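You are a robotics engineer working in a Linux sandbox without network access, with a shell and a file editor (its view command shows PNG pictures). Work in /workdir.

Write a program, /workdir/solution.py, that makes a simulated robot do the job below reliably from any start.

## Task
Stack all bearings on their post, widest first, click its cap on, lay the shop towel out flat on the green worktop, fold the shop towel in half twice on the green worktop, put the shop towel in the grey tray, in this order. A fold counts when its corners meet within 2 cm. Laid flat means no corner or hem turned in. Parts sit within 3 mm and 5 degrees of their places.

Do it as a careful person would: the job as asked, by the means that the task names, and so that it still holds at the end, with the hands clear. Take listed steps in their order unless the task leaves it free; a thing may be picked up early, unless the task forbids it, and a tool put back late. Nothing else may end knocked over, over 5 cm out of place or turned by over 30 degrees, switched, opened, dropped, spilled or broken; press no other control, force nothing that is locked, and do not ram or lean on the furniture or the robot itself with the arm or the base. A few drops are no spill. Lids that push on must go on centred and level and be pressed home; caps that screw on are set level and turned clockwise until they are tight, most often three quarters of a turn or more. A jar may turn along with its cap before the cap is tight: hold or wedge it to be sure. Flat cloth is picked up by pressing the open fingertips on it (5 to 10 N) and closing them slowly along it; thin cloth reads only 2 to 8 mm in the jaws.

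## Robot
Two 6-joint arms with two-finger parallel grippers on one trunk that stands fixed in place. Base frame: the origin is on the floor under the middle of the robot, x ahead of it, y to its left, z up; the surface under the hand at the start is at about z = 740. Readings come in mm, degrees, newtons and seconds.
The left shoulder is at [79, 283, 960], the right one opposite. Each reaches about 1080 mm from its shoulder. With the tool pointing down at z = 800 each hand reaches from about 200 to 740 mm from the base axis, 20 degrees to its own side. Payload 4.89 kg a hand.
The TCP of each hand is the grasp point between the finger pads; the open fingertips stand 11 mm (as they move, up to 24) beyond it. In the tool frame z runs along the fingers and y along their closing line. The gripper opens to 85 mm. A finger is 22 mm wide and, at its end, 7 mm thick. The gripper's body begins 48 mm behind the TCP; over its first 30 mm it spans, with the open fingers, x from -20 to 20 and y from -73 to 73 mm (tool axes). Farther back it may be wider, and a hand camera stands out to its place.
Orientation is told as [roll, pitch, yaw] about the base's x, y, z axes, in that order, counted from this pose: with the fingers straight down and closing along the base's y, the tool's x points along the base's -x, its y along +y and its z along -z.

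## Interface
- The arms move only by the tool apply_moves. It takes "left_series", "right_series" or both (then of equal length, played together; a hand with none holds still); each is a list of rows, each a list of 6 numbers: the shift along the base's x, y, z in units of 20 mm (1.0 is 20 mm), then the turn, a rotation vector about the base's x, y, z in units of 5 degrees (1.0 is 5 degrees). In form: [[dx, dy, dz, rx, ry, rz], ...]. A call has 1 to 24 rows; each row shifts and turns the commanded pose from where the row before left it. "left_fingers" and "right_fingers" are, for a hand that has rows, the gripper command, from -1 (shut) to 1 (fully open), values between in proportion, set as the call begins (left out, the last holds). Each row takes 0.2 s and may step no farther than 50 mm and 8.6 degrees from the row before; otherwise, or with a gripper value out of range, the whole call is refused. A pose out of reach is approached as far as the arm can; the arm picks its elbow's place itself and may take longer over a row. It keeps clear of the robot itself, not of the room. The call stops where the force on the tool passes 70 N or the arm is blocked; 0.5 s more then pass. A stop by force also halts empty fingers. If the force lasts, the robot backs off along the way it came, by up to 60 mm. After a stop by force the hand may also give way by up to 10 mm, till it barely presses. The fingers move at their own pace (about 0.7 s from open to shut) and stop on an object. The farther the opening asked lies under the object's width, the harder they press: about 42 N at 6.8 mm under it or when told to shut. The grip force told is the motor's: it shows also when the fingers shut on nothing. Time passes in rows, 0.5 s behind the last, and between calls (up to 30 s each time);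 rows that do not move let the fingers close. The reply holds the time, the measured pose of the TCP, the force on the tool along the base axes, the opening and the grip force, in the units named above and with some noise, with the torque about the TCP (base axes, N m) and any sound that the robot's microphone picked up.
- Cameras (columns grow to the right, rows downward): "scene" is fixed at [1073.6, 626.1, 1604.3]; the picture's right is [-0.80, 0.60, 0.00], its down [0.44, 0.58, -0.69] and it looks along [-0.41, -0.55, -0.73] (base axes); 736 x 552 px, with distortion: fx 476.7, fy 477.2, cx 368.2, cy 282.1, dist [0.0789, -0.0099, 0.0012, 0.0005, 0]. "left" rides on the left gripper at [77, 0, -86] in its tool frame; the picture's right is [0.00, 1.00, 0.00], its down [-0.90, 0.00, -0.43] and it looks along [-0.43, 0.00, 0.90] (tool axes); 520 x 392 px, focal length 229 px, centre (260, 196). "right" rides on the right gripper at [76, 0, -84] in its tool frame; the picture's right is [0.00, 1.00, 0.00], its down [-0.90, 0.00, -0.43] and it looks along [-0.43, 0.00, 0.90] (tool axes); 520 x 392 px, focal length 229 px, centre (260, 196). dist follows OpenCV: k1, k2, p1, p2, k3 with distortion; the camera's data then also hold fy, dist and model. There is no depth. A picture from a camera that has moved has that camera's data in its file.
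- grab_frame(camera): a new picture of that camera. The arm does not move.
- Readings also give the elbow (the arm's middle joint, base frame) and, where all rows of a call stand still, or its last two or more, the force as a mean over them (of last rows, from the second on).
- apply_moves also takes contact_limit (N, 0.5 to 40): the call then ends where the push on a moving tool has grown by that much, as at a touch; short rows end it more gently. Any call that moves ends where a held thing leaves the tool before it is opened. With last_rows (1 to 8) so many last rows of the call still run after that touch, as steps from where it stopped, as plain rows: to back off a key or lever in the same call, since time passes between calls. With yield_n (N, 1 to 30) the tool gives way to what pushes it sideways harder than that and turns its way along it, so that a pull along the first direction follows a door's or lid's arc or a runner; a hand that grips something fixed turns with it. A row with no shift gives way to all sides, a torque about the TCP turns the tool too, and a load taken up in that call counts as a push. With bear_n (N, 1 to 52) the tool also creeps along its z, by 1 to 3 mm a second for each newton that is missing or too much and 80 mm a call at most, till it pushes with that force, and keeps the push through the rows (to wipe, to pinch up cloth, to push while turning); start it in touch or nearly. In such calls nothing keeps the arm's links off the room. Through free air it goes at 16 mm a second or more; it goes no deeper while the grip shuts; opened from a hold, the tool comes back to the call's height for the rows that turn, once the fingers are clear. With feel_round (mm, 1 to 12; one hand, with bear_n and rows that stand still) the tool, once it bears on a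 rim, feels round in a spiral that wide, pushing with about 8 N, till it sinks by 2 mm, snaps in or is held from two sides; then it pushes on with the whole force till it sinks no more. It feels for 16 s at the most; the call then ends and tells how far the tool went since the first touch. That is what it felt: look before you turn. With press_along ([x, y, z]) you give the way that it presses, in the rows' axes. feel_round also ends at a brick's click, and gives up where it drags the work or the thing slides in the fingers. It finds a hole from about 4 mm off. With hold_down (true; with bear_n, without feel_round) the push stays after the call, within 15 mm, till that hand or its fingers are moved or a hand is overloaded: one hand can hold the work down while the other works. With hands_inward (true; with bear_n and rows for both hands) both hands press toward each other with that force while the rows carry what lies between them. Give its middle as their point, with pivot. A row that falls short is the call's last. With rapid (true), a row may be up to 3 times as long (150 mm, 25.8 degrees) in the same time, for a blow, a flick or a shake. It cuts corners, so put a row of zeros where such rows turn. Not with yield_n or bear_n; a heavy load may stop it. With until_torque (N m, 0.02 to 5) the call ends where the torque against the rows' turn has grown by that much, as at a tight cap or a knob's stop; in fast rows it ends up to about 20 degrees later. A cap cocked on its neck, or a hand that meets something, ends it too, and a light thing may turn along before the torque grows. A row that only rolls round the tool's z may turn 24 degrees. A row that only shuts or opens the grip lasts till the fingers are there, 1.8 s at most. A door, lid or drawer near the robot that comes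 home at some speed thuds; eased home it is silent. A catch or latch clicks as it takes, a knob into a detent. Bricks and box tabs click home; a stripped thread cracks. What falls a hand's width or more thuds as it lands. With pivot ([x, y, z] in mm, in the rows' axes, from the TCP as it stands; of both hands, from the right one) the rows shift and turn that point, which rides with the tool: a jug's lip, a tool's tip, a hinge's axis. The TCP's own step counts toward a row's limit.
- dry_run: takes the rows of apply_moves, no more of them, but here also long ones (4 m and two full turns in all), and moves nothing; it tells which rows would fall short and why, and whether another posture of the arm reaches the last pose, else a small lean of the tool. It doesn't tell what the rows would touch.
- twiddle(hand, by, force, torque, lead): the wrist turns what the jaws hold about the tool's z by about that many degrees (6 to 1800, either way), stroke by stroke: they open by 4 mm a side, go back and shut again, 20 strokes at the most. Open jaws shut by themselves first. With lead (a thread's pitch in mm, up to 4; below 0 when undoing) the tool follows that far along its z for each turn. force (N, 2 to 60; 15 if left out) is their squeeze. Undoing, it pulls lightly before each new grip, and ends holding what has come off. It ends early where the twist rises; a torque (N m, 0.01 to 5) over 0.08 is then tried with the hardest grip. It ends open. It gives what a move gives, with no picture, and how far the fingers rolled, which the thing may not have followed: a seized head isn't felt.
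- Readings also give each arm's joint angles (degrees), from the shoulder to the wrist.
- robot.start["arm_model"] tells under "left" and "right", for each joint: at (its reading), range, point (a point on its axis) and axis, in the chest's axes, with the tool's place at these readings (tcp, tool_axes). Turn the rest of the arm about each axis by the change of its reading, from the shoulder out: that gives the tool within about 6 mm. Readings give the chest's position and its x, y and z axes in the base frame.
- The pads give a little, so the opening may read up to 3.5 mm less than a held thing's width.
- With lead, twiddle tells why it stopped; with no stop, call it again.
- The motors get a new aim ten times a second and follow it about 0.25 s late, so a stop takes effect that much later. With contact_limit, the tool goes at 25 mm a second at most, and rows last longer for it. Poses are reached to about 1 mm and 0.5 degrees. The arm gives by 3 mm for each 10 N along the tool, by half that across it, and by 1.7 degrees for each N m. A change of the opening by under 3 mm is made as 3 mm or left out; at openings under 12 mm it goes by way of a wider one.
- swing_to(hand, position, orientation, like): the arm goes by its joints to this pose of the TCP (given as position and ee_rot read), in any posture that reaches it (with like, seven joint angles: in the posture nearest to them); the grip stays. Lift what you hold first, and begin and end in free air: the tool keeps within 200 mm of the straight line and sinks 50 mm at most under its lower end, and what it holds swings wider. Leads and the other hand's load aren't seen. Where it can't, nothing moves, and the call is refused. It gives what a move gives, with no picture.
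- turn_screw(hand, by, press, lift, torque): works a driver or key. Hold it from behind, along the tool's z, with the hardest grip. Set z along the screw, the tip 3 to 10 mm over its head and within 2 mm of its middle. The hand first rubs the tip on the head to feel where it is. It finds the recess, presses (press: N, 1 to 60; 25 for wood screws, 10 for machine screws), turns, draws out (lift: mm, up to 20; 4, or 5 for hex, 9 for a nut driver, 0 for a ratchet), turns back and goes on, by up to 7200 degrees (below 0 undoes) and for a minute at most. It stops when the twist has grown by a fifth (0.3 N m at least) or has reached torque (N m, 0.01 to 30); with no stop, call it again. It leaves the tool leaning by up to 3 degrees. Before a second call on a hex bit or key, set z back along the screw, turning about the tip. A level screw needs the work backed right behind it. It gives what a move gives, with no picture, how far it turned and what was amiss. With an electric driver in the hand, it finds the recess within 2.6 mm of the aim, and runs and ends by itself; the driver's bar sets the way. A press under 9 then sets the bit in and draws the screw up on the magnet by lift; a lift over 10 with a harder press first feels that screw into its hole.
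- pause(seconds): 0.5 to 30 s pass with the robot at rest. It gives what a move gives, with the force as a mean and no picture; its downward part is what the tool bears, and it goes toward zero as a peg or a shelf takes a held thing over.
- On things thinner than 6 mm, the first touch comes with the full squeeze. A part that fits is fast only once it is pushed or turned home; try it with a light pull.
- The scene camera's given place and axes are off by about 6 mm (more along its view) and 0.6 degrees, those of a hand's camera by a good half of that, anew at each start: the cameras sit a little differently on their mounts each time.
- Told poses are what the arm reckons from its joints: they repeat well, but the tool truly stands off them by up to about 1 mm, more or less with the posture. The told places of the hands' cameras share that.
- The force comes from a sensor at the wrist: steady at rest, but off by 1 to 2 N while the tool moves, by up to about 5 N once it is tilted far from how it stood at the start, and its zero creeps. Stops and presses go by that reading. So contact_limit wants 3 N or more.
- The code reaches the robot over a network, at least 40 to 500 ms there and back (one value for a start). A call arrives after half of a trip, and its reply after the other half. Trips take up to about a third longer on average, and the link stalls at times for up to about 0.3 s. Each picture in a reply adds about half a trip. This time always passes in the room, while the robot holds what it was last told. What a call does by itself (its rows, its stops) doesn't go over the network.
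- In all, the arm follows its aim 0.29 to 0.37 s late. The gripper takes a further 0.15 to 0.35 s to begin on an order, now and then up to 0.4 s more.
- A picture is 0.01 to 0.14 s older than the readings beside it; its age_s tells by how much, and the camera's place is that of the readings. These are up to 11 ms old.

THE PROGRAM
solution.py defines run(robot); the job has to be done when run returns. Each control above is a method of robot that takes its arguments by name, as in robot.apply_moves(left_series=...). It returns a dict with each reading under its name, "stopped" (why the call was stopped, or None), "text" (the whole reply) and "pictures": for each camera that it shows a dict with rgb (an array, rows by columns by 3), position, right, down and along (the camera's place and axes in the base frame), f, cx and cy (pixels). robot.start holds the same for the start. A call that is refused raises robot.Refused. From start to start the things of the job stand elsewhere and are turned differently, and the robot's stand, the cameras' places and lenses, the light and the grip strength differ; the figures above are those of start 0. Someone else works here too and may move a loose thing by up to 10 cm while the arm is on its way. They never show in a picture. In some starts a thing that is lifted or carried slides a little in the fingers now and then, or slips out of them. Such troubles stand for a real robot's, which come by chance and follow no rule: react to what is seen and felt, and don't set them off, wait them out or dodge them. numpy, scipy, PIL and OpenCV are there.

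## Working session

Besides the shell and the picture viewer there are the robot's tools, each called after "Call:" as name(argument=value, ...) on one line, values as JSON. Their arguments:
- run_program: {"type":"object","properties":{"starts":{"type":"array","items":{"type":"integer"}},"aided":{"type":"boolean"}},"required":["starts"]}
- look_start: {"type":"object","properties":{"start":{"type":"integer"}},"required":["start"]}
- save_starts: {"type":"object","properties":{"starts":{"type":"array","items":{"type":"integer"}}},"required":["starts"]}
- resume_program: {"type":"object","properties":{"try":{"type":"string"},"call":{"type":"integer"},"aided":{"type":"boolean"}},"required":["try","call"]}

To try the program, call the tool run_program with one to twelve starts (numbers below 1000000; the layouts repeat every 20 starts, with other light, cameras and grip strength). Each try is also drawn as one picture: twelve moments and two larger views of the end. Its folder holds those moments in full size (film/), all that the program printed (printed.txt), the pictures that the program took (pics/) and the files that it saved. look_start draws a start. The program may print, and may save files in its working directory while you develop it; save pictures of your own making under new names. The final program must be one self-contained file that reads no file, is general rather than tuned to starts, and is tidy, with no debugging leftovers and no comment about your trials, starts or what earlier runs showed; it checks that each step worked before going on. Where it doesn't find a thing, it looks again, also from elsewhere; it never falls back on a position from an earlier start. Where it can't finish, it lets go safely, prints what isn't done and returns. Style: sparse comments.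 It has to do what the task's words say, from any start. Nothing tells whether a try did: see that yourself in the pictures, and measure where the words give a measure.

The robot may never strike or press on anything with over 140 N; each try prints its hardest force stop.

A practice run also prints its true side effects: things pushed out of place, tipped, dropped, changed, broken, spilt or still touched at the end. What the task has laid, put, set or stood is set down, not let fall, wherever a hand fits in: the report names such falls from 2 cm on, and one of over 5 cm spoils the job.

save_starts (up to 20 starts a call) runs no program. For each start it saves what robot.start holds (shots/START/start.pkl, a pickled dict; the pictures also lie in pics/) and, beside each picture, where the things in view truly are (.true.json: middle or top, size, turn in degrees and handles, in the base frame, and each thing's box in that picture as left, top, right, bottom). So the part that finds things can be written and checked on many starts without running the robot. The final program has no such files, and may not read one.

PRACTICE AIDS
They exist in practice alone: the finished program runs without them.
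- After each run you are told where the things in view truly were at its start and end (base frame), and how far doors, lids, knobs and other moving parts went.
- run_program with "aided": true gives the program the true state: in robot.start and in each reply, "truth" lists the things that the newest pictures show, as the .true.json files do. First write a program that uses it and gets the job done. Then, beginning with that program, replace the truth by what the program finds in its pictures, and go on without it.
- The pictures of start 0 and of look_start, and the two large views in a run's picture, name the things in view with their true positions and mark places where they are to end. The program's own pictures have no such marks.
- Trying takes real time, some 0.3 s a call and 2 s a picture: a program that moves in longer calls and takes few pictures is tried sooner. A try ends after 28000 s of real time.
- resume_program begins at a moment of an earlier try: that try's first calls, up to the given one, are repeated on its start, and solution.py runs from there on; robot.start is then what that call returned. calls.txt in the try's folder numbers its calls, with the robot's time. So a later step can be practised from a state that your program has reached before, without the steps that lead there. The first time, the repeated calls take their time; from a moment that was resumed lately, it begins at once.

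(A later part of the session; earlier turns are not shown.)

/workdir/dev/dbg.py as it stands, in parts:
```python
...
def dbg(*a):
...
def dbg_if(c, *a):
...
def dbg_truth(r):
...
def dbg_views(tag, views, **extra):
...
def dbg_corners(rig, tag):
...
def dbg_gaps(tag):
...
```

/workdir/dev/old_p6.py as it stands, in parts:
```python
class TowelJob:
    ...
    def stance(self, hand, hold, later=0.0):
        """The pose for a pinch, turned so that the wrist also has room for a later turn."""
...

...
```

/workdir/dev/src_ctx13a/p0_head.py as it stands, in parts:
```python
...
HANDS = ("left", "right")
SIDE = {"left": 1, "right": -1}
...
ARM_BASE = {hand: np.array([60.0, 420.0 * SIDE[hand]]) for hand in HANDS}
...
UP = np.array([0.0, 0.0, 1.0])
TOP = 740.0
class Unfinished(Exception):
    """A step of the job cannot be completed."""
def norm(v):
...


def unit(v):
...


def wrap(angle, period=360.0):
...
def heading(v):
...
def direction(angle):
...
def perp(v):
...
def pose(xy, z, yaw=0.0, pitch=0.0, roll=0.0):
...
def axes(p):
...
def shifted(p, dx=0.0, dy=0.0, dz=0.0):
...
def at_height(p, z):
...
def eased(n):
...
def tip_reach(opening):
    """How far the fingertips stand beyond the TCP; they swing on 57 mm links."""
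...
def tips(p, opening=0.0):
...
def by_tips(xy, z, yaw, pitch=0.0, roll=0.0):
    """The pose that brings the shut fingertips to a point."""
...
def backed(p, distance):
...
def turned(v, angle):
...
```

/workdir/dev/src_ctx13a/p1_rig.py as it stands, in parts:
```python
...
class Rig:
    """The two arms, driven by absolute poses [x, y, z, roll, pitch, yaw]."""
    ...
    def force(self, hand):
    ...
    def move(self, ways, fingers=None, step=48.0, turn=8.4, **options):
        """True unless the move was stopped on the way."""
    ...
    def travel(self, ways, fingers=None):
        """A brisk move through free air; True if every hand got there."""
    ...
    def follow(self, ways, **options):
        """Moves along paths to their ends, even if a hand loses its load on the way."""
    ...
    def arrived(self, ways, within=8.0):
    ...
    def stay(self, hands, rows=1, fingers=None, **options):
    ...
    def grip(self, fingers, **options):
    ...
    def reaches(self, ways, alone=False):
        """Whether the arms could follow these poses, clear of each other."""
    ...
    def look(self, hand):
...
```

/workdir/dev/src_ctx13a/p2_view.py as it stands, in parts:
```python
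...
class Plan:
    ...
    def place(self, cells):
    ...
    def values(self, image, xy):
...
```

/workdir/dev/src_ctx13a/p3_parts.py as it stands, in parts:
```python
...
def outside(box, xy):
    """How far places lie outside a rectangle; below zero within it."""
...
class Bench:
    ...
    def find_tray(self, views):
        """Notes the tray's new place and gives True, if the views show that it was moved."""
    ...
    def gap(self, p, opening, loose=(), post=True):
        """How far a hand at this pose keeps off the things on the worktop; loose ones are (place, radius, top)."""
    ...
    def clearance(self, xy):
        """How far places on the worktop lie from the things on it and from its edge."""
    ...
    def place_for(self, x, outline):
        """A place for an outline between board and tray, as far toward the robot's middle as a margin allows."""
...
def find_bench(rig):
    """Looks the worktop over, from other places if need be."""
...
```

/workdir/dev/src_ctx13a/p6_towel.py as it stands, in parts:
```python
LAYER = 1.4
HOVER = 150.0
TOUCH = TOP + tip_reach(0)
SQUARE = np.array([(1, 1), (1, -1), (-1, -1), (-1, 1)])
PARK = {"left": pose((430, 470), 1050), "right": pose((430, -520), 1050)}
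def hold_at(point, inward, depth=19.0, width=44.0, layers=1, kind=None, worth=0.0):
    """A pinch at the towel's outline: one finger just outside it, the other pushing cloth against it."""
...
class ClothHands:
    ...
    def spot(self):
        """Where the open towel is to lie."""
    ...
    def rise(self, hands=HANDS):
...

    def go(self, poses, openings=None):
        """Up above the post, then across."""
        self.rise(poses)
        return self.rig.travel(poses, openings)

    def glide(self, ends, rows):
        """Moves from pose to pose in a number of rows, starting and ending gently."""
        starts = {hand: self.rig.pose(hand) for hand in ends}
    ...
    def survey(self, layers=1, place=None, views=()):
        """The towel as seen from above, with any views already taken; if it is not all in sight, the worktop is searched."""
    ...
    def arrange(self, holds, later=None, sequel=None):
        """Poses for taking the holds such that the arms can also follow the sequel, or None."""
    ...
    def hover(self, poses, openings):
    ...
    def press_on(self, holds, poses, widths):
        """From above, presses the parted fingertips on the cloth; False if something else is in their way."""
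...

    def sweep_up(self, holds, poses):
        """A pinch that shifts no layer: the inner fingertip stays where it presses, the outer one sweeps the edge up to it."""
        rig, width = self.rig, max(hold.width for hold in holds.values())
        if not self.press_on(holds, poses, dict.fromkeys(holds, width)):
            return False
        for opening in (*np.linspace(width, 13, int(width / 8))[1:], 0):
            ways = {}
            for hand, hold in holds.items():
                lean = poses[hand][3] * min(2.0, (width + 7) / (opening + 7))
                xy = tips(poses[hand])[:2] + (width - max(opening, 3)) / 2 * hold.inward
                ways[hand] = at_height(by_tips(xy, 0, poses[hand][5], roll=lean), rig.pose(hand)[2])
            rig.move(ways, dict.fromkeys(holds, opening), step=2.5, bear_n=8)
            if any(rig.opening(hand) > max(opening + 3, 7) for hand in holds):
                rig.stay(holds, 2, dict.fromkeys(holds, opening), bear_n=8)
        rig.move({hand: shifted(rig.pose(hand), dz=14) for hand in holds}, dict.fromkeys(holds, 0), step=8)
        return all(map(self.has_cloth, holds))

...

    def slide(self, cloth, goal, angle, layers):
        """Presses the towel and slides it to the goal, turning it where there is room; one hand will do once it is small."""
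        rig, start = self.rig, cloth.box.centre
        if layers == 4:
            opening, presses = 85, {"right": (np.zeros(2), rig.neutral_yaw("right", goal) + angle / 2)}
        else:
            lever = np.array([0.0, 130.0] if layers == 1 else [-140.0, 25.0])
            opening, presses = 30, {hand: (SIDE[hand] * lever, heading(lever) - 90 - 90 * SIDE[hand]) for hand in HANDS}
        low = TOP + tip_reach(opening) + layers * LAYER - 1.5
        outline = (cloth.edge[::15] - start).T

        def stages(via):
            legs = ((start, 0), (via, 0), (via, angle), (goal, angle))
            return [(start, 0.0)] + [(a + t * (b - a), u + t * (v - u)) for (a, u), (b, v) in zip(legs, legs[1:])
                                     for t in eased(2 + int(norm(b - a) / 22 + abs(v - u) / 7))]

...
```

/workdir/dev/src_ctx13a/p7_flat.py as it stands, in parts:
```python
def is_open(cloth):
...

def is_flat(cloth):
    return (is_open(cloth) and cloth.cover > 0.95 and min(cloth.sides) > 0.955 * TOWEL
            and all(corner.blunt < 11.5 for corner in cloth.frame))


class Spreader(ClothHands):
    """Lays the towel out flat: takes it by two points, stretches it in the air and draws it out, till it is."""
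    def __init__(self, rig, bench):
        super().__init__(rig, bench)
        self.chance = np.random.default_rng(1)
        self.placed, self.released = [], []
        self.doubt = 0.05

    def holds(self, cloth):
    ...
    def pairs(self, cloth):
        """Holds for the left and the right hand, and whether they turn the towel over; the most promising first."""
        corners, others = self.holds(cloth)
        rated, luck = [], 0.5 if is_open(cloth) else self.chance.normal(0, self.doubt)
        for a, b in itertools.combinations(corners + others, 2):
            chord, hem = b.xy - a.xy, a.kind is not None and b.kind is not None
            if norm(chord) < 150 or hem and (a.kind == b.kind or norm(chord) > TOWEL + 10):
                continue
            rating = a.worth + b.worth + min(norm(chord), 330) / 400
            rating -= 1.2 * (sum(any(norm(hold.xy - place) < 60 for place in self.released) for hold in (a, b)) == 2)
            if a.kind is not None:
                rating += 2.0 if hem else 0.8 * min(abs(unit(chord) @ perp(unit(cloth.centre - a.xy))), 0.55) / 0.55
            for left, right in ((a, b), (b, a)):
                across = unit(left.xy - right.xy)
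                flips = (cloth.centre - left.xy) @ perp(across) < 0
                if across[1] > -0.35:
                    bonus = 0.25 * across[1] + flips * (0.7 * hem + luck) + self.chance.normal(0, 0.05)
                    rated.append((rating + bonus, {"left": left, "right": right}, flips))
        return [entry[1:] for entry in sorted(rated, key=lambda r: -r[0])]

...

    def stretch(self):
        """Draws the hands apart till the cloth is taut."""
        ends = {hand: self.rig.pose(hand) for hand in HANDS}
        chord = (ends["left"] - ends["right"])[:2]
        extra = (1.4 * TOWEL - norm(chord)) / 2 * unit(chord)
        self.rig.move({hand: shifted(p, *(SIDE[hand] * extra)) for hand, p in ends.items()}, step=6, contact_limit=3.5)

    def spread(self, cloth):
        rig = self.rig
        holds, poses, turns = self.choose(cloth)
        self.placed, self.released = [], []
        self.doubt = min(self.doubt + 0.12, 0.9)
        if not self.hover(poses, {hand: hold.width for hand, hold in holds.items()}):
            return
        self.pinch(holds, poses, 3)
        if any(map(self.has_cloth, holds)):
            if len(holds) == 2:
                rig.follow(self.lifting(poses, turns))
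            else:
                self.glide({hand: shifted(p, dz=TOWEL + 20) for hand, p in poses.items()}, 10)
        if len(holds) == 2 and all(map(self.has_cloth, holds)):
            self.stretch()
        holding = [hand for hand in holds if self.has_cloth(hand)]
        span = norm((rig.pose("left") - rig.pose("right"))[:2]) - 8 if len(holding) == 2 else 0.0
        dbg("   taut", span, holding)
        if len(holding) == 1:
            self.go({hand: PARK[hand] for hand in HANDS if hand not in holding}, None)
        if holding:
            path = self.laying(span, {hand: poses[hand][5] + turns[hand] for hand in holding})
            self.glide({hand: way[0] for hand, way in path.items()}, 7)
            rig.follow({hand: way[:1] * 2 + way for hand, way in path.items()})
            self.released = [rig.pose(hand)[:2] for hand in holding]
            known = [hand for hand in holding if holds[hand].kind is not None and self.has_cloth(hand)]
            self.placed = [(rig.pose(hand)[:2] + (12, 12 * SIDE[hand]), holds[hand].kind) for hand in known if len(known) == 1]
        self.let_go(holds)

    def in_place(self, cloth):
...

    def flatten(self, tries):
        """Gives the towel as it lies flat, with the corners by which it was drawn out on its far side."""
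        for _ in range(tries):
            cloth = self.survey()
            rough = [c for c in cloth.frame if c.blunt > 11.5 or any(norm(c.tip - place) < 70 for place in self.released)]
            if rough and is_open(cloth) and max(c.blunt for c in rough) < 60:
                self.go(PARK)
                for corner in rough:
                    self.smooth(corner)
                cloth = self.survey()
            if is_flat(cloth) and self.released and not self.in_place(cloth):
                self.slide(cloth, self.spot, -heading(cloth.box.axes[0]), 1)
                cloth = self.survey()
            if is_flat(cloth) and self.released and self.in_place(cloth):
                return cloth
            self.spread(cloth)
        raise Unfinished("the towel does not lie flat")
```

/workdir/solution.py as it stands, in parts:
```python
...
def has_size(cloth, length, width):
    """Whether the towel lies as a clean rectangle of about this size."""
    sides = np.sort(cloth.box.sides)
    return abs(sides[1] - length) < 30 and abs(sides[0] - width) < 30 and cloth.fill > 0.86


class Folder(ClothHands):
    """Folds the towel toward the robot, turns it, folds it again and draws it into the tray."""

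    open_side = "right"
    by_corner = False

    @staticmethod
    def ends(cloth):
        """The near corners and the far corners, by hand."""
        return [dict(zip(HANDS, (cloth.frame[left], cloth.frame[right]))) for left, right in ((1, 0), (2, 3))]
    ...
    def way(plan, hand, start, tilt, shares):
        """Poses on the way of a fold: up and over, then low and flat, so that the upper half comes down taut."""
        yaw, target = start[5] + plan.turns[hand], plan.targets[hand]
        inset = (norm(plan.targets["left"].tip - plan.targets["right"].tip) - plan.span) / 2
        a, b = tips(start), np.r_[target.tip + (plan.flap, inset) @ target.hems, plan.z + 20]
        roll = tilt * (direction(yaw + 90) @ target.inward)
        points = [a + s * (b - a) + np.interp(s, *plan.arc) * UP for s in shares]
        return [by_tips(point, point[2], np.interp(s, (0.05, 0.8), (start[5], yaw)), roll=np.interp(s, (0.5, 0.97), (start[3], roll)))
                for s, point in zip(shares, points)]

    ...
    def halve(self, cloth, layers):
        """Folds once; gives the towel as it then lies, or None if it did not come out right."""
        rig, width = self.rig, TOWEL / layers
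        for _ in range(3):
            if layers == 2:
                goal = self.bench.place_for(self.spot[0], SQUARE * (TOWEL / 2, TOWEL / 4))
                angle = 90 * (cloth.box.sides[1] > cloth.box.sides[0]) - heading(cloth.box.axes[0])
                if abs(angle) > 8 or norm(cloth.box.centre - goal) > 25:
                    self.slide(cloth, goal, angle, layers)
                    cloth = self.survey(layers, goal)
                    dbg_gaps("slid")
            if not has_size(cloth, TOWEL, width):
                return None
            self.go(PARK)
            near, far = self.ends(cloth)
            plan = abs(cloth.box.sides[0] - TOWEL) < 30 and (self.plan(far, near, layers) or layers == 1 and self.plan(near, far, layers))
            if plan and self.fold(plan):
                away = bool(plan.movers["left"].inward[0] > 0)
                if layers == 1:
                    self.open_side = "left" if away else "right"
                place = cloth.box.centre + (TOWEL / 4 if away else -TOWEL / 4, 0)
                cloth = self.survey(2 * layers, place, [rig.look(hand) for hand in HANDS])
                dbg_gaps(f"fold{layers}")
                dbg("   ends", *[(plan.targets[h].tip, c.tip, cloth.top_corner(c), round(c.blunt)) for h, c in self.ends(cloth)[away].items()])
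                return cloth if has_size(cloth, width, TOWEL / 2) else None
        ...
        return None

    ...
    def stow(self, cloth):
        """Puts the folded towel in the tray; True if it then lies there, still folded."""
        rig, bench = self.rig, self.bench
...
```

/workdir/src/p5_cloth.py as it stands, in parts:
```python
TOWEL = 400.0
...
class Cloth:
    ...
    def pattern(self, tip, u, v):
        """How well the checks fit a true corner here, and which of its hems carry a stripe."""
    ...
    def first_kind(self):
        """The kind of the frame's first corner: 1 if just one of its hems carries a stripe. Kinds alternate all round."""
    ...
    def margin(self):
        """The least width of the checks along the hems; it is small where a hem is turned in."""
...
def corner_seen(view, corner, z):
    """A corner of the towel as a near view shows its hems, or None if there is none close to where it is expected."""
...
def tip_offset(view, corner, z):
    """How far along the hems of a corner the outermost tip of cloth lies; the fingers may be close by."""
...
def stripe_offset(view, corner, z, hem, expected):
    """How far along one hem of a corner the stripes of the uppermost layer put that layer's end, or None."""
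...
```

```bash
cd /workdir && python - <<'E'
p='src/p6_towel.py'; s=open(p).read()
a=s.index("    def sweep_up(self"); b=s.index("    def slide(self")
s=s[:a]+'''    def pinned(self, hold, stance, opening, step):
        """The stance for another opening: the inner fingertip in its place, the outer one lower than it by a step."""
        lean = np.degrees(step / max(opening + 7, (hold.width + 7) / 2 * (step > 0))) * (direction(stance[5] + 90) @ hold.inward)
        xy = tips(stance)[:2] + (hold.width - max(opening, 3)) / 2 * hold.inward
        return at_height(by_tips(xy, 0, stance[5], roll=lean), stance[2])

    def sweep(self, holds, poses, openings, force, step=None):
        """Moves the outer fingertips while the inner ones keep the cloth pressed in its place."""
        rig, ways = self.rig, {}
        for hand, hold in holds.items():
            z = rig.pose(hand)[2] + min(0.0, tip_reach(openings[hand]) - tip_reach(rig.opening(hand)))
            ways[hand] = at_height(self.pinned(hold, poses[hand], openings[hand], hold.step if step is None else step), z)
        rig.move(ways, openings, step=2.5, bear_n=force)
        if any(abs(rig.opening(hand) - openings[hand]) > 3 and rig.opening(hand) > 7 for hand in holds):
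            rig.stay(holds, 2, openings, bear_n=force)

    def sweep_up(self, holds, poses):
        """A pinch that shifts no layer: the outer fingertip sweeps the edge up to the inner one."""
        rig, width = self.rig, max(hold.width for hold in holds.values())
        if not self.press_on(holds, poses, dict.fromkeys(holds, width)):
            return False
        for opening in (*np.linspace(width, 13, int(width / 8))[1:], 0):
            self.sweep(holds, poses, dict.fromkeys(holds, opening), 8)
        rig.move({hand: shifted(rig.pose(hand), dz=14) for hand in holds}, dict.fromkeys(holds, 0), step=8)
        return all(map(self.has_cloth, holds))

    def has_cloth(self, hand):
        return 0.95 < self.rig.opening(hand) < 16

    def let_go(self, hands, opening=32):
        """Opens the hands that are shut, and lifts all."""
        shut = [hand for hand in hands if self.rig.opening(hand) < 16]
        if shut:
            self.rig.grip(dict.fromkeys(shut, opening))
        self.rise(hands)

    def stretch(self, extra, step):
        """Draws the hands apart till the cloth is taut."""
        ends = {hand: self.rig.pose(hand) for hand in HANDS}
        apart = extra / 2 * unit((ends["left"] - ends["right"])[:2])
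        self.rig.move({hand: shifted(p, *(SIDE[hand] * apart)) for hand, p in ends.items()}, step=step, contact_limit=3.5)

    def stroke_out(self, holds, poses):
        rig = self.rig
        starts = {hand: self.pinned(hold, poses[hand], 14, hold.step) for hand, hold in holds.items()}
        if self.hover(starts, dict.fromkeys(holds, 14)) and self.press_on(holds, starts, dict.fromkeys(holds, 14)):
            for share in (0.2, 0.4, 0.6, 0.8, 1.0):
                self.sweep(holds, poses, {hand: 14 + share * (hold.width - 14) for hand, hold in holds.items()}, 6)
            dbg_views("ironed", [rig.look(hand) for hand in HANDS], mount=rig.mount)
            self.sweep(holds, poses, {hand: hold.width for hand, hold in holds.items()}, 6, step=1.0)
            dbg_corners(rig, "patted")
        rig.move({hand: [shifted(rig.pose(hand), dz=dz) for dz in (8, 40, HOVER)] for hand in holds})
        dbg_corners(rig, "ironed")

    def iron(self, corners, layers):
        """Flattens corners that stand up or lie turned in: one fingertip pins the cloth, the other strokes out over them."""
        def hold_for(corner):
            pin = max(52, 2 * corner.blunt + 12) + 21
            width = min(80, pin - 9)
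            hold = hold_at(corner.tip, unit(corner.end - corner.tip + 10 * corner.inward), pin - width / 2, width, layers)
            hold.step = -2.0
            return hold

        holds = sorted(map(hold_for, corners), key=lambda hold: -hold.xy[1])
        dbg("iron", *[(c.tip, round(c.blunt)) for c in corners])
        if len(holds) == 2 and (poses := self.arrange(dict(zip(HANDS, holds)))):
            return self.stroke_out(dict(zip(HANDS, holds)), poses)
        for hold in holds:
            for hand, other in sorted((HANDS, HANDS[::-1]), key=lambda pair: norm(hold.xy - ARM_BASE[pair[0]])):
                self.go({other: PARK[other]})
                if poses := self.arrange({hand: hold}):
                    self.stroke_out({hand: hold}, poses)
                    break

'''+s[b:]
s=s.replace('''            lever = np.array([0.0, 130.0] if layers == 1 else [-140.0, 25.0])
''','''            lever = np.array([0.0, 130.0] if abs(angle) < 45 and cloth.box.sides[1] > 300 else [-np.copysign(140, angle), 25.0])
''')
s=s.replace('''    def go(self, poses, openings=None):
        """Up above the post, then across."""
        self.rise(poses)
        return self.rig.travel(poses, openings)
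''','''    def go(self, poses, openings=None):
        """Up above the post, then across."""
        if not openings and self.rig.arrived(poses):
            return True
        self.rise(poses)
        return self.rig.travel(poses, openings)
''')
open(p,'w').write(s)

p='src/p7_flat.py'; s=open(p).read()
s=s.replace('''def is_flat(cloth):
    return (is_open(cloth) and cloth.cover > 0.95 and min(cloth.sides) > 0.955 * TOWEL
            and all(corner.blunt < 11.5 for corner in cloth.frame))
''','''def is_flat(cloth, slack=0.0):
    """Whether no corner or hem is turned in; the slack, up to 1, allows for lasting creases."""
    return (is_open(cloth) and cloth.cover > 0.95 - 0.01 * slack and min(cloth.sides) > TOWEL - 18 - 10 * slack
            and all(corner.blunt < 11.5 + 1.5 * slack for corner in cloth.frame) and cloth.margin() > 40.5 - 3 * slack)
''')
a=s.index("    def stretch(self):"); b=s.index("    def spread(self")
s=s[:a]+s[b:]
s=s.replace("            self.stretch()\n","            self.stretch(1.4 * TOWEL - norm((rig.pose(\"left\") - rig.pose(\"right\"))[:2]), 6)\n")
a=s.index("    def flatten(self")
s=s[:a]+'''    def is_rough(self, cloth, corner):
        just_held = any(norm(corner.tip - place) < 90 for place in self.released)
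        return just_held or corner.blunt > 9 or cloth.pattern(corner.tip, *corner.hems)[0] < 0.75

    def flatten(self, tries):
        """Gives the towel as it lies flat, with the corners by which it was drawn out on its far side."""
        for _ in range(tries):
            cloth, slack = self.survey(), np.clip(self.spreads / 4 - 1, 0, 1)
            if self.released and is_open(cloth) and max(corner.blunt for corner in cloth.frame) < 50:
                if not self.in_place(cloth):
                    self.slide(cloth, self.spot, -heading(cloth.box.axes[0]), 1)
                    cloth = self.survey()
                if is_open(cloth):
                    self.go(PARK)
                    for pair in cloth.frame[2:], cloth.frame[:2]:
                        self.iron([corner for corner in pair if self.is_rough(cloth, corner) and corner.blunt < 60], 1)
                    cloth = self.survey()
                dbg("   flat?", is_flat(cloth, slack), self.in_place(cloth), is_open(cloth) and cloth.margin())
                if is_flat(cloth, slack) and self.in_place(cloth):
                    return cloth
            self.spread(cloth)
        raise Unfinished("the towel does not lie flat")
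'''
s=s.replace("        self.doubt = 0.05\n","        self.spreads = 0\n")
s=s.replace("        self.doubt = min(self.doubt + 0.12, 0.9)\n","        self.spreads += 1\n")
s=s.replace("self.chance.normal(0, self.doubt)","self.chance.normal(0, min(0.05 + 0.12 * self.spreads, 0.9))")
open(p,'w').write(s)
E
cat > src/p8_fold.py <<'E'


# For folding one layer and two: how much of a corner is taken into the fingers, how far short of the lower half's
# end the upper half is to stop, and the height of the way at each share of its length.
FOLDS = {1: Item(bite=34.0, aim=-3.0, arc=((0, 0.1, 0.3, 0.4, 0.55, 1), (0, 32, 90, 97, 76, 0))),
         2: Item(bite=38.0, aim=1.0, arc=((0, 0.1, 0.25, 0.4, 0.65, 0.8, 1), (0, 30, 55, 55, 12, 3, 0)))}


def has_size(cloth, length, width):
    """Whether the towel lies as a clean rectangle of about this size."""
    sides = np.sort(cloth.box.sides)
    return abs(sides[1] - length) < 30 and abs(sides[0] - width) < 30 and cloth.fill > 0.86


class Folder(ClothHands):
    """Folds the towel toward the robot, turns it, folds it again and draws it into the tray."""

    def __init__(self, rig, bench):
        super().__init__(rig, bench)
        self.turn = 90

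    def plan(self, cloth, layers):
        """How the hands can carry the far corners onto the near ones, or None."""
        bite = FOLDS[layers].bite
        movers, targets = dict(zip(HANDS, cloth.frame[2:])), dict(zip(HANDS, cloth.frame[1::-1]))
        holds = {hand: hold_at(c.tip, c.inward, bite / 2 - 2, bite + 4, layers) for hand, c in movers.items()}
        turns = {hand: wrap(heading(-targets[hand].inward) - heading(movers[hand].inward)) for hand in HANDS}
        plan = Item(**vars(FOLDS[layers]), movers=movers, targets=targets, holds=holds, turns=turns, layers=layers,
                    z=TOP + layers * LAYER, span=norm(movers["left"].tip - movers["right"].tip) - 1.4 * bite + 5,
                    flaps=dict.fromkeys(HANDS, 18.0))

        def outline(hand, p, tilt):
            return [shifted(p, dz=HOVER), p, *self.way(plan, hand, p, tilt, (0.35, 0.8, 1.0))]

        def options(hand):
            stances = sorted(self.stances(hand, holds[hand], turns[hand]), key=lambda p: -SIDE[hand] * axes(p)[1, 0])
            for tilt, p in itertools.product((20, 10, 0), stances):
                way = self.way(plan, hand, p, tilt, np.linspace(0.1, 1, 19))
                if min(self.bench.gap(q, 24) for q in (*way, backed(way[-1], 35))) > 3:
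                    if self.rig.reaches({hand: outline(hand, p, tilt)}, alone=True):
                        yield p, tilt

        for choice in itertools.product(*(itertools.islice(options(hand), 2) for hand in HANDS)):
            if self.rig.reaches({hand: outline(hand, *option) for hand, option in zip(HANDS, choice)}):
                plan.poses, plan.tilts = (dict(zip(HANDS, column)) for column in zip(*choice))
                dbg("fold", layers, [(round(p[5]), tilt) for p, tilt in choice])
                return plan
        dbg("fold", layers, None)
        return None

    @staticmethod
    def way(plan, hand, start, tilt, shares):
        """Poses on the way of a fold: up and over, then low and flat, so that the upper half comes down taut."""
        yaw, target = start[5] + plan.turns[hand], plan.targets[hand]
        inset = (norm(plan.targets["left"].tip - plan.targets["right"].tip) - plan.span) / 2
        a, b = tips(start), np.r_[target.tip + (plan.flaps[hand], inset) @ target.hems, plan.z + 20]
        roll = tilt * (direction(yaw + 90) @ target.inward)
        points = [a + s * (b - a) + np.interp(s, *plan.arc) * UP for s in shares]
        return [by_tips(point, point[2], np.interp(s, (0.05, 0.8), (start[5], yaw)), roll=np.interp(s, (0.5, 0.97), (start[3], roll)))
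                for s, point in zip(shares, points)]

    def carry(self, plan, shares, **options):
        """True if the hands still have the cloth after this part of the way."""
        self.rig.follow({h: self.way(plan, h, plan.poses[h], plan.tilts[h], shares) for h in HANDS}, **options)
        return all(map(self.has_cloth, HANDS))

    def corners_seen(self, corners, z):
        views = {hand: self.rig.look(hand) for hand in HANDS}
        dbg_views("corners", views.values(), mount=self.rig.mount, corners=corners, z=z)
        seen = {hand: corner_seen(views[hand], corners[hand], z) for hand in HANDS}
        dbg_corners(self.rig, "seen")
        dbg("   seen", *[(corners[h].tip, seen[h] and seen[h].shift, round(corners[h].blunt), tips(self.rig.pose(h)), self.rig.opening(h)) for h in HANDS], self.rig.force("left"))
        return seen

    def span(self):
        return norm(tips(self.rig.pose("left")) - tips(self.rig.pose("right")))

    def take(self, plan):
        """True if both hands have pinched their corners."""
        rig = self.rig
        if not self.hover(plan.poses, {hand: hold.width for hand, hold in plan.holds.items()}):
            return False
        seen = self.corners_seen(plan.movers, plan.z)
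        if not all(corner and norm(corner.tip - plan.movers[hand].tip) < 14 for hand, corner in seen.items()):
            return False
        held = self.sweep_up(plan.holds, {h: shifted(p, *(seen[h].tip - plan.movers[h].tip)) for h, p in plan.poses.items()})
        dbg_views("pinched", [rig.look(hand) for hand in HANDS], mount=rig.mount)
        dbg_corners(rig, "pinched")
        dbg("   tips", *[tips(rig.pose(h)) for h in HANDS], *[rig.opening(h) for h in HANDS], rig.force("left"))
        plan.poses, plan.span = {hand: rig.pose(hand) for hand in HANDS}, self.span() + 3
        return held

    def shortfall(self, plan, hand):
        """Looks how far the upper half has still to go, and aims the hand at that."""
        view, target = self.rig.look(hand), plan.targets[hand]
        moved = tip_offset(view, target, plan.z)
        if moved is not None and abs(moved).max() < 25:
            target.tip = target.tip + moved @ target.hems
        held = (tips(self.rig.pose(hand))[:2] - target.tip) @ target.hems[0]
        end = stripe_offset(view, target, plan.z + 5, 0, held - 29)
        short = (held - 22 if end is None else end) - plan.aim
        plan.flaps[hand] = max(5.0, held - max(short, 0.0))
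        dbg_views("landed", [view], mount=self.rig.mount, target=target, hand=hand, z=plan.z)
        dbg("   short", hand, moved, "held", held, "end", end, "short", short, "tip", target.tip, tips(self.rig.pose(hand)), self.rig.opening(hand))
        return short

    def fold(self, plan):
        """Carries the pinched corners over and lays them down; True if the halves then end together."""
        rig = self.rig
        plan.flaps = dict.fromkeys(HANDS, 33.0)
        if not self.carry(plan, 0.8 * eased(20)):
            return False
        self.stretch(24, 2)
        dbg("   stretched", plan.span, self.span(), rig.force("left"), rig.force("right"))
        plan.span = max(plan.span, self.span() - 5)
        drifts = {h: c.shift[0] for h, c in self.corners_seen(plan.targets, plan.z).items() if c and abs(c.shift[0]) < 35}
        for hand, target in plan.targets.items():
            target.tip = target.tip + drifts.get(hand, next(iter(drifts.values()), 0.0)) * target.hems[0]
        holding = self.carry(plan, 0.8 + 0.2 * eased(6))
        for pulls_left in (3, 2, 1, 0):
            shortfalls = [self.shortfall(plan, hand) for hand in HANDS]
            dbg_corners(rig, "landing")
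            if not holding or not pulls_left or max(shortfalls) < 3:
                break
            holding = self.carry(plan, [1.0], step=5)
        dbg_corners(rig, "landed")
        rig.stay(HANDS, 3, dict.fromkeys(HANDS, 24))
        away = {hand: backed(rig.pose(hand), 35) for hand in HANDS}
        rig.move(away, step=12)
        rig.move({hand: pose(p, TOUCH + HOVER, p[5]) for hand, p in away.items()})
        dbg_corners(rig, "released")
        dbg_gaps("released")
        return holding and max(map(abs, shortfalls)) < 40

    def square_up(self, cloth):
        """Turns the folded towel so that its ends lie near and far; gives it as it then lies."""
        goal = self.bench.place_for(self.spot[0], SQUARE * (TOWEL / 2, TOWEL / 4))
        across = cloth.box.sides[1] > cloth.box.sides[0]
        if not across and abs(heading(cloth.box.axes[0])) < 8 and norm(cloth.box.centre - goal) < 25:
            return cloth
        if not self.slide(cloth, goal, self.turn * across - heading(cloth.box.axes[0]), 2) and across:
            self.turn = -self.turn
        cloth = self.survey(2, goal)
        dbg_gaps("slid")
        return cloth

    def halve(self, cloth, layers):
        """Folds once; gives the towel as it then lies, or None if it did not come out right."""
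        width = TOWEL / layers
        for _ in range(4):
            if layers == 2 and has_size(cloth, TOWEL, width):
                cloth = self.square_up(cloth)
            if not has_size(cloth, TOWEL, width):
                return None
            self.go(PARK)
            plan = abs(cloth.box.sides[0] - TOWEL) < 30 and self.plan(cloth, layers)
            if plan and self.take(plan) and self.fold(plan):
                self.iron([Item(tip=c.tip, end=c.tip, inward=c.inward, blunt=0.0) for c in plan.targets.values()], 2 * layers)
                cloth = self.survey(2 * layers, cloth.box.centre - (TOWEL / 4, 0))
                dbg_gaps(f"fold{layers}")
                return cloth if has_size(cloth, width, TOWEL / 2) else None
            self.let_go(HANDS, 50)
            cloth = self.survey(layers, cloth.box.centre)
        return None

    def fold_twice(self, cloth):
        """The turn between the folds is such that a corner with like hems ends on top: those lie flattest."""
        self.turn = -90 if cloth.first_kind() else 90
        half = self.halve(cloth, 1)
        dbg("HALF", bool(half), self.turn)
        return half and self.halve(half, 2)

    def way_in(self, middle):
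        """The direction in which to enter the tray, across one of its corners, and where to line up for it."""
        tray, rated = self.bench.tray, []
        for diagonal, swerve in itertools.product(SQUARE @ tray.axes / np.sqrt(2), (0, 6, -6, 12, -12)):
            way = turned(diagonal, swerve)
            start = tray.centre - 355 * way
            room = self.bench.clearance(start + np.array([turned(way, angle) for angle in (90, 135, 180, 225, 270)]) * [[145], [104]] [:1]).min()
            rated.append((3 * min(room - 10, 0) - 0.5 * norm(start - middle) - 2 * abs(swerve), way, start))
        return max(rated, key=lambda entry: entry[0])[1:]

    def drawing(self, start, way):
        """The hand's way from a pinch at the towel's corner: over the rim, across the tray, and down."""
        marks = [(self.bench.tray.centre + along * way, lift) for along, lift in ((-197, 60), (-132, 66), (27, 60), (97, 22))]
        return [start] + [pose(xy, TOUCH + lift, start[5]) for xy, lift in marks if (xy - start[:2]) @ way > 5]

    def draw_in(self, corner, way):
        """Takes the folded towel by the corner where its folds meet and draws it into the tray."""
        rig = self.rig
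        holds = {"right": hold_at(corner.end, corner.inward, 18, 48, 4)}
        poses = self.arrange(holds, sequel=lambda p: {"right": self.drawing(p["right"], way)})
        dbg("draw", holds["right"].point, way, poses and poses["right"])
        if poses and self.hover(poses, {"right": 48}) and self.sweep_up(holds, poses):
            dbg_corners(rig, "pinched")
            dbg_gaps("pinched")
            rig.move({"right": self.drawing(rig.pose("right"), way)[1:]}, step=10)
            dbg_corners(rig, "drawn")
        self.let_go(["right"], 30)

    def stow(self, cloth):
        """Puts the folded towel in the tray; True if it then lies there, still folded."""
        rig, bench = self.rig, self.bench
        self.go({"left": PARK["left"], "right": pose(bench.tray.centre + (40, 0), 1060, pitch=15)}, {"right": 85})
        bench.find_tray([rig.look("right")])
        closed = unit((1, np.sign(self.turn)) @ cloth.box.axes)
        way, line_up = self.way_in(cloth.box.centre)
        for _ in range(6):
            corner = min(cloth.frame, key=lambda c: c.inward @ closed)
            closed, angle = -corner.inward, wrap(heading(way) - heading(-corner.inward))
            on_worktop = outside(bench.tray, cloth.edge).min() > -10
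            if on_worktop and (abs(angle) > 10 or norm(cloth.box.centre - line_up) > 25):
                if self.slide(cloth, line_up, angle, 4):
                    closed = way
                cloth = self.survey(4, line_up)
                dbg_gaps("lined")
            elif on_worktop or (bench.tray.centre - cloth.box.centre) @ way > 45:
                self.draw_in(corner, way)
                cloth = self.survey(4, bench.tray.centre)
                dbg_gaps("tray")
                dbg("   in tray", outside(bench.tray, cloth.edge).max(), bench.tray.centre, cloth.box.centre, bench.tray.yaw, heading(cloth.box.axes[0]))
            if not has_size(cloth, TOWEL / 2, TOWEL / 2):
                return False
            if outside(bench.tray, cloth.edge).max() < 8:
                return True
        return False
E
python - <<'E'
p='/workdir/src/p8_fold.py'; s=open(p).read()
s=s.replace('''            room = self.bench.clearance(start + np.array([turned(way, angle) for angle in (90, 135, 180, 225, 270)]) * [[145], [104]] [:1]).min()
''','''            room = self.bench.clearance(start + 145 * np.array([perp(way), -way, -perp(way)])).min()
''')
open(p,'w').write(s)
E
cat dev/smoke2.py; sed -n 1,200p dev/fake.py
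```

```text
# synthetic cloth states, to catch Python errors in the fold and transfer code
import pickle,sys,glob,numpy as np,inspect,cv2
sys.path.insert(0,'/workdir/dev')
from fake import Fake
R='/workdir/runs/029_start%s/'%sys.argv[1]
g={}; exec(open('/workdir/solution.py').read(),g)
L=lambda f: pickle.load(open(R+f+'.pkl','rb'))[0]['views']
OV=L('overview_00')
class F(Fake):
    def grab_frame(s,camera):
        i=int(camera=='right')
        if camera=='scene': return {'truth':s.start['truth']}
        p=np.array(s.s[camera+'_position'])
        v=min(OV[i::2],key=lambda v:np.linalg.norm(v[1][:3]-p))
        return {'pictures':{camera:v[0]},'truth':s.start['truth']}
def synth(c,sx,sy):
    P=g['Plan'].__new__(g['Plan']); P.low=np.array(c)-300.; P.scale=1.0
    P.rgb=np.zeros((600,600,3),np.float32)+(110,140,112); P.seen=np.ones((600,600),bool)
    P.rgb[300-sx//2:300+sx//2,300-sy//2:300+sy//2]=(180,60,55)
    return g['Cloth'](P)
S={'size':(400,400),'c':None}
def survey(s,layers=1,place=None,views=()):
    names=[f.function for f in inspect.stack()]
    c=s.spot if place is None else place
    size={1:(400,400),2:S.get('two',(200,400)),4:(200,200)}[layers]
    if 'stow' in names: c=s.bench.tray.centre if abs(s.bench.tray.yaw)<0 else c
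    return synth(c,*size)
g['ClothHands'].survey=survey
sl=g['ClothHands'].slide
def slide(s,*a): S['two']=(400,200); return sl(s,*a)
g['ClothHands'].slide=slide
g['StackJob'].stack=lambda *a: None; g['StackJob'].cap=lambda *a: None
g['corner_seen']=lambda v,c,z: g['Item'](**{**vars(c),'shift':np.zeros(2)})
g['Bench'].find_tray=lambda *a: False
o=g['Spreader'].spread
def spread(s,c): o(s,c); s.released=[np.array([800.,30])]
g['Spreader'].spread=spread
g['run'](F(int(sys.argv[1]),[R+'survey_00.pkl']))
import pickle,sys,os,numpy as np,itertools
from scipy.spatial.transform import Rotation as Ro
os.makedirs('/tmp/fake',exist_ok=True); os.chdir('/tmp/fake'); open('log.txt','w')
class Fake:
    class Refused(Exception): pass
    def __init__(s,start,files):
        s.start=pickle.load(open(f'/workdir/shots/{start}/start.pkl','rb')); s.s={k:v for k,v in s.start.items() if k!='pictures'}
        s.sv=[pickle.load(open(f,'rb')) for f in files]; s.k=0; s.n=0; s.start['truth']=list(s.sv[0][1].values())
    def check(s,kw):
        n={len(kw[h+'_series']) for h in('left','right') if h+'_series' in kw}; assert len(n)==1 and 1<=n.pop()<=24,kw
    def dry_run(s,**kw): s.check(kw); return {'text':'ok'}
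    def apply_moves(s,**kw):
        s.check(kw); s.s=dict(s.s); s.s['stopped']=None; s.s['text']=''
        for h in('left','right'):
            if h+'_fingers' in kw: assert h+'_series' in kw; s.s[h+'_opening']=max(2,(kw[h+'_fingers']+1)*42.5)
            for r in kw.get(h+'_series',[]):
                r=np.array(r); m=3 if kw.get('rapid') else 1
                assert np.linalg.norm(r[:3])*20<=50*m and np.linalg.norm(r[3:])*5<=8.6*m,r
                s.s[h+'_position']=list(np.array(s.s[h+'_position'])+r[:3]*20)
                s.s[h+'_ee_rot']=list((Ro.from_rotvec(r[3:]*5,degrees=True)*Ro.from_euler('xyz',s.s[h+'_ee_rot'],degrees=True)).as_euler('xyz',degrees=True))
                p=s.s[h+'_position']; sg=1 if h=='left' else -1; a=np.array(p[:2])-(60,420*sg)
                s.s[h+'_joint angles']=[-sg*(np.degrees(np.arctan2(a[1],a[0]))+sg*np.degrees(np.arcsin(min(.9,127/np.linalg.norm(a)))))]+[0]*6
        s.s['clock']+=1; return s.s
    def grab_frame(s,camera):
        p=s.s['right_position']
        if camera=='right' and abs(p[2]-1090)<1: s.k=min(s.k+1,len(s.sv)); i=0
        else: i=1
        d,T=s.sv[max(s.k-1,0)]
        return {'pictures':{camera:d['views'][i][0]},'truth':list(T.values())}
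if __name__=='__main__':
    g={}; exec(open('/workdir/solution.py').read(),g)
    g['run'](Fake(int(sys.argv[1]),['/workdir/'+f for f in sys.argv[2:]]))
```

```bash
cd /workdir && python - <<'E'
p='src/p8_fold.py'; s=open(p).read()
s=s.replace('''        if not self.carry(plan, 0.8 * eased(20)):
            return False
        self.stretch(24, 2)
        dbg("   stretched", plan.span, self.span(), rig.force("left"), rig.force("right"))
        plan.span = max(plan.span, self.span() - 5)
''','''        dbg_if(self.carry(plan, 0.2 * eased(6)) and dbg_views("lifted", [rig.look(hand) for hand in HANDS], mount=rig.mount, movers=plan.movers, z=plan.z))
        dbg_corners(rig, "lifted")
        if self.carry(plan, 0.2 + 0.6 * eased(15)):
            self.stretch(24, 2)
            dbg("   stretched", plan.span, self.span(), rig.force("left"), rig.force("right"))
            plan.span = max(plan.span, self.span() - 5)
''')
open(p,'w').write(s)
p='src/p6_towel.py'; s=open(p).read()
s=s.replace('''    def stroke_out(self, holds, poses):
        rig = self.rig
        starts = {hand: self.pinned(hold, poses[hand], 14, hold.step) for hand, hold in holds.items()}
        if self.hover(''','''    def stroke_out(self, holds):
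        """Parts the fingertips over the corners and pats those down; False if the hands cannot get there."""
        def narrow(poses):
            return {hand: self.pinned(hold, poses[hand], 14, hold.step) for hand, hold in holds.items()}

        rig, poses = self.rig, self.arrange(holds, sequel=lambda poses: {hand: [p] for hand, p in narrow(poses).items()})
        if not poses:
            return False
        starts = narrow(poses)
        if self.hover(''')
s=s.replace('''        dbg_corners(rig, "ironed")
''','''        dbg_corners(rig, "ironed")
        return True
''')
s=s.replace('''        if len(holds) == 2 and (poses := self.arrange(dict(zip(HANDS, holds)))):
            return self.stroke_out(dict(zip(HANDS, holds)), poses)
''','''        if len(holds) == 2 and self.stroke_out(dict(zip(HANDS, holds))):
            return
''')
s=s.replace('''                if poses := self.arrange({hand: hold}):
                    self.stroke_out({hand: hold}, poses)
                    break
''','''                if self.stroke_out({hand: hold}):
                    break
''')
open(p,'w').write(s)
E
cat > dev/m55.py <<'E'
def run(robot):
    import traceback
    dbg(time.time()); dbg_truth(robot.start)
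    rig = Rig(robot)
    try:
        bench = find_bench(rig)
        spreader, folder = Spreader(rig, bench), Folder(rig, bench)
        cloth = spreader.flatten(7); dbg('FLAT', rig.state['clock'], time.time())
        r = folder.fold_twice(cloth); dbg('QUARTER', bool(r), rig.state['clock'])
        r = r and folder.stow(r); dbg('STOWED', r)
    except Exception as e:
        dbg('UNFINISHED', traceback.format_exc())
    dbg('END', rig.state['clock'], time.time())
E
dev/build.sh dev/m55.py; for n in 0 3 12; do timeout 500 python dev/smoke2.py $n; grep -v "mv " /tmp/fake/log.txt | grep -v TRUE | cut -c1-170 | tail -42; done
```

```text
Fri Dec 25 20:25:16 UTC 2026
1798230316.63
   post [523.1 139.8 763. ] 0.23
spread [(array([438.,  32.]), 1, 0.67), (array([ 438., -340.]), 0, 0.67)] [ 90. -90.] True
   taut 552.0 ['left', 'right']
iron (array([825. ,  46.5]), 1) (array([ 825. , -354.5]), 1)
iron (array([ 424. , -354.5]), 1) (array([424. ,  46.5]), 1)
   flat? False True 22.0
spread [(array([438.,  32.]), 1, 0.67), (array([ 438., -340.]), 0, 0.67)] [ 90. -90.] True
   taut 552.0 ['left', 'right']
iron (array([825. ,  46.5]), 1) (array([ 825. , -354.5]), 1)
iron (array([ 424. , -354.5]), 1) (array([424. ,  46.5]), 1)
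   flat? False True 22.0
spread [(array([438.,  32.]), 1, 0.67), (array([ 438., -340.]), 0, 0.67)] [ 90. -90.] True
   taut 552.0 ['left', 'right']
iron (array([825. ,  46.5]), 1) (array([ 825. , -354.5]), 1)
iron (array([ 424. , -354.5]), 1) (array([424. ,  46.5]), 1)
   flat? False True 22.0
spread [(array([438.,  32.]), 1, 0.67), (array([ 438., -340.]), 0, 0.67)] [ 90. -90.] True
   taut 552.0 ['left', 'right']
iron (array([825. ,  46.5]), 1) (array([ 825. , -354.5]), 1)
iron (array([ 424. , -354.5]), 1) (array([424. ,  46.5]), 1)
   flat? False True 22.0
spread [(array([438.,  32.]), 1, 0.67), (array([ 438., -340.]), 0, 0.67)] [ 90. -90.] True
   taut 552.0 ['left', 'right']
iron (array([825. ,  46.5]), 1) (array([ 825. , -354.5]), 1)
iron (array([ 424. , -354.5]), 1) (array([424. ,  46.5]), 1)
   flat? False True 22.0
spread [(array([438.,  32.]), 1, 0.67), (array([ 438., -340.]), 0, 0.67)] [ 90. -90.] True
   taut 552.0 ['left', 'right']
iron (array([825. ,  46.5]), 1) (array([ 825. , -354.5]), 1)
iron (array([ 424. , -354.5]), 1) (array([424. ,  46.5]), 1)
   flat? False True 22.0
spread [(array([438.,  32.]), 1, 0.67), (array([ 438., -340.]), 0, 0.67)] [ 90. -90.] True
   taut 552.0 ['left', 'right']
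UNFINISHED Traceback (most recent call last):
  File "<string>", line 2039, in run
  File "<string>", line 1804, in flatten
Unfinished: the towel does not lie flat

END 232.0 1798230320.99
1798230321.52
   post [473.5  40.  763. ] 0.21
spread [(array([ 438., -421.]), 0, 0.67), (array([ 811., -421.]), 1, 0.67)] [  -0. -180.] True
   taut 552.0 ['left', 'right']
iron (array([825. , -34.4]), 1) (array([ 825. , -435.4]), 1)
iron (array([ 424. , -435.4]), 1) (array([424. , -34.4]), 1)
   flat? False True 22.0
spread [(array([ 438., -421.]), 0, 0.67), (array([ 811., -421.]), 1, 0.67)] [  -0. -180.] True
   taut 552.0 ['left', 'right']
iron (array([825. , -34.4]), 1) (array([ 825. , -435.4]), 1)
iron (array([ 424. , -435.4]), 1) (array([424. , -34.4]), 1)
   flat? False True 22.0
spread [(array([ 438., -421.]), 0, 0.67), (array([ 811., -421.]), 1, 0.67)] [  -0. -180.] True
   taut 552.0 ['left', 'right']
iron (array([825. , -34.4]), 1) (array([ 825. , -435.4]), 1)
iron (array([ 424. , -435.4]), 1) (array([424. , -34.4]), 1)
   flat? False True 22.0
spread [(array([ 438., -421.]), 0, 0.67), (array([ 811., -421.]), 1, 0.67)] [  -0. -180.] True
   taut 552.0 ['left', 'right']
iron (array([825. , -34.4]), 1) (array([ 825. , -435.4]), 1)
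iron (array([ 424. , -435.4]), 1) (array([424. , -34.4]), 1)
   flat? False True 22.0
spread [(array([ 438., -421.]), 0, 0.67), (array([ 811., -421.]), 1, 0.67)] [  -0. -180.] True
   taut 552.0 ['left', 'right']
iron (array([825. , -34.4]), 1) (array([ 825. , -435.4]), 1)
iron (array([ 424. , -435.4]), 1) (array([424. , -34.4]), 1)
   flat? False True 22.0
spread [(array([ 438., -421.]), 0, 0.67), (array([ 811., -421.]), 1, 0.67)] [  -0. -180.] True
   taut 552.0 ['left', 'right']
iron (array([825. , -34.4]), 1) (array([ 825. , -435.4]), 1)
iron (array([ 424. , -435.4]), 1) (array([424. , -34.4]), 1)
   flat? False True 22.0
spread [(array([ 438., -421.]), 0, 0.67), (array([ 811., -421.]), 1, 0.67)] [  -0. -180.] True
   taut 552.0 ['left', 'right']
UNFINISHED Traceback (most recent call last):
  File "<string>", line 2039, in run
  File "<string>", line 1804, in flatten
Unfinished: the towel does not lie flat

END 239.0 1798230326.05
1798230326.51
   post [373.6 188.3 763. ] 0.25
spread [(array([ 438., -266.]), 0, 0.67), (array([ 811., -267.]), 1, 0.67)] [  -0. -180.] True
   taut 552.0 ['left', 'right']
iron (array([825. , 120.4]), 1) (array([ 825. , -280.6]), 1)
iron (array([ 424. , -280.6]), 1) (array([424. , 120.4]), 1)
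   flat? False True 22.0
spread [(array([ 438., -266.]), 0, 0.67), (array([ 811., -267.]), 1, 0.67)] [  -0. -180.] True
   taut 552.0 ['left', 'right']
iron (array([825. , 120.4]), 1) (array([ 825. , -280.6]), 1)
iron (array([ 424. , -280.6]), 1) (array([424. , 120.4]), 1)
   flat? False True 22.0
spread [(array([ 438., -266.]), 0, 0.67), (array([ 811., -267.]), 1, 0.67)] [  -0. -180.] True
   taut 552.0 ['left', 'right']
iron (array([825. , 120.4]), 1) (array([ 825. , -280.6]), 1)
iron (array([ 424. , -280.6]), 1) (array([424. , 120.4]), 1)
   flat? False True 22.0
spread [(array([ 438., -266.]), 0, 0.67), (array([ 811., -267.]), 1, 0.67)] [  -0. -180.] True
   taut 552.0 ['left', 'right']
iron (array([825. , 120.4]), 1) (array([ 825. , -280.6]), 1)
iron (array([ 424. , -280.6]), 1) (array([424. , 120.4]), 1)
   flat? False True 22.0
spread [(array([ 438., -266.]), 0, 0.67), (array([ 811., -267.]), 1, 0.67)] [  -0. -180.] True
   taut 552.0 ['left', 'right']
iron (array([825. , 120.4]), 1) (array([ 825. , -280.6]), 1)
iron (array([ 424. , -280.6]), 1) (array([424. , 120.4]), 1)
   flat? False True 22.0
spread [(array([ 438., -266.]), 0, 0.67), (array([ 811., -267.]), 1, 0.67)] [  -0. -180.] True
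   taut 552.0 ['left', 'right']
iron (array([825. , 120.4]), 1) (array([ 825. , -280.6]), 1)
iron (array([ 424. , -280.6]), 1) (array([424. , 120.4]), 1)
   flat? False True 22.0
spread [(array([ 438., -266.]), 0, 0.67), (array([ 811., -267.]), 1, 0.67)] [  -0. -180.] True
   taut 552.0 ['left', 'right']
UNFINISHED Traceback (most recent call last):
  File "<string>", line 2039, in run
  File "<string>", line 1804, in flatten
Unfinished: the towel does not lie flat

END 251.0 1798230331.01
```

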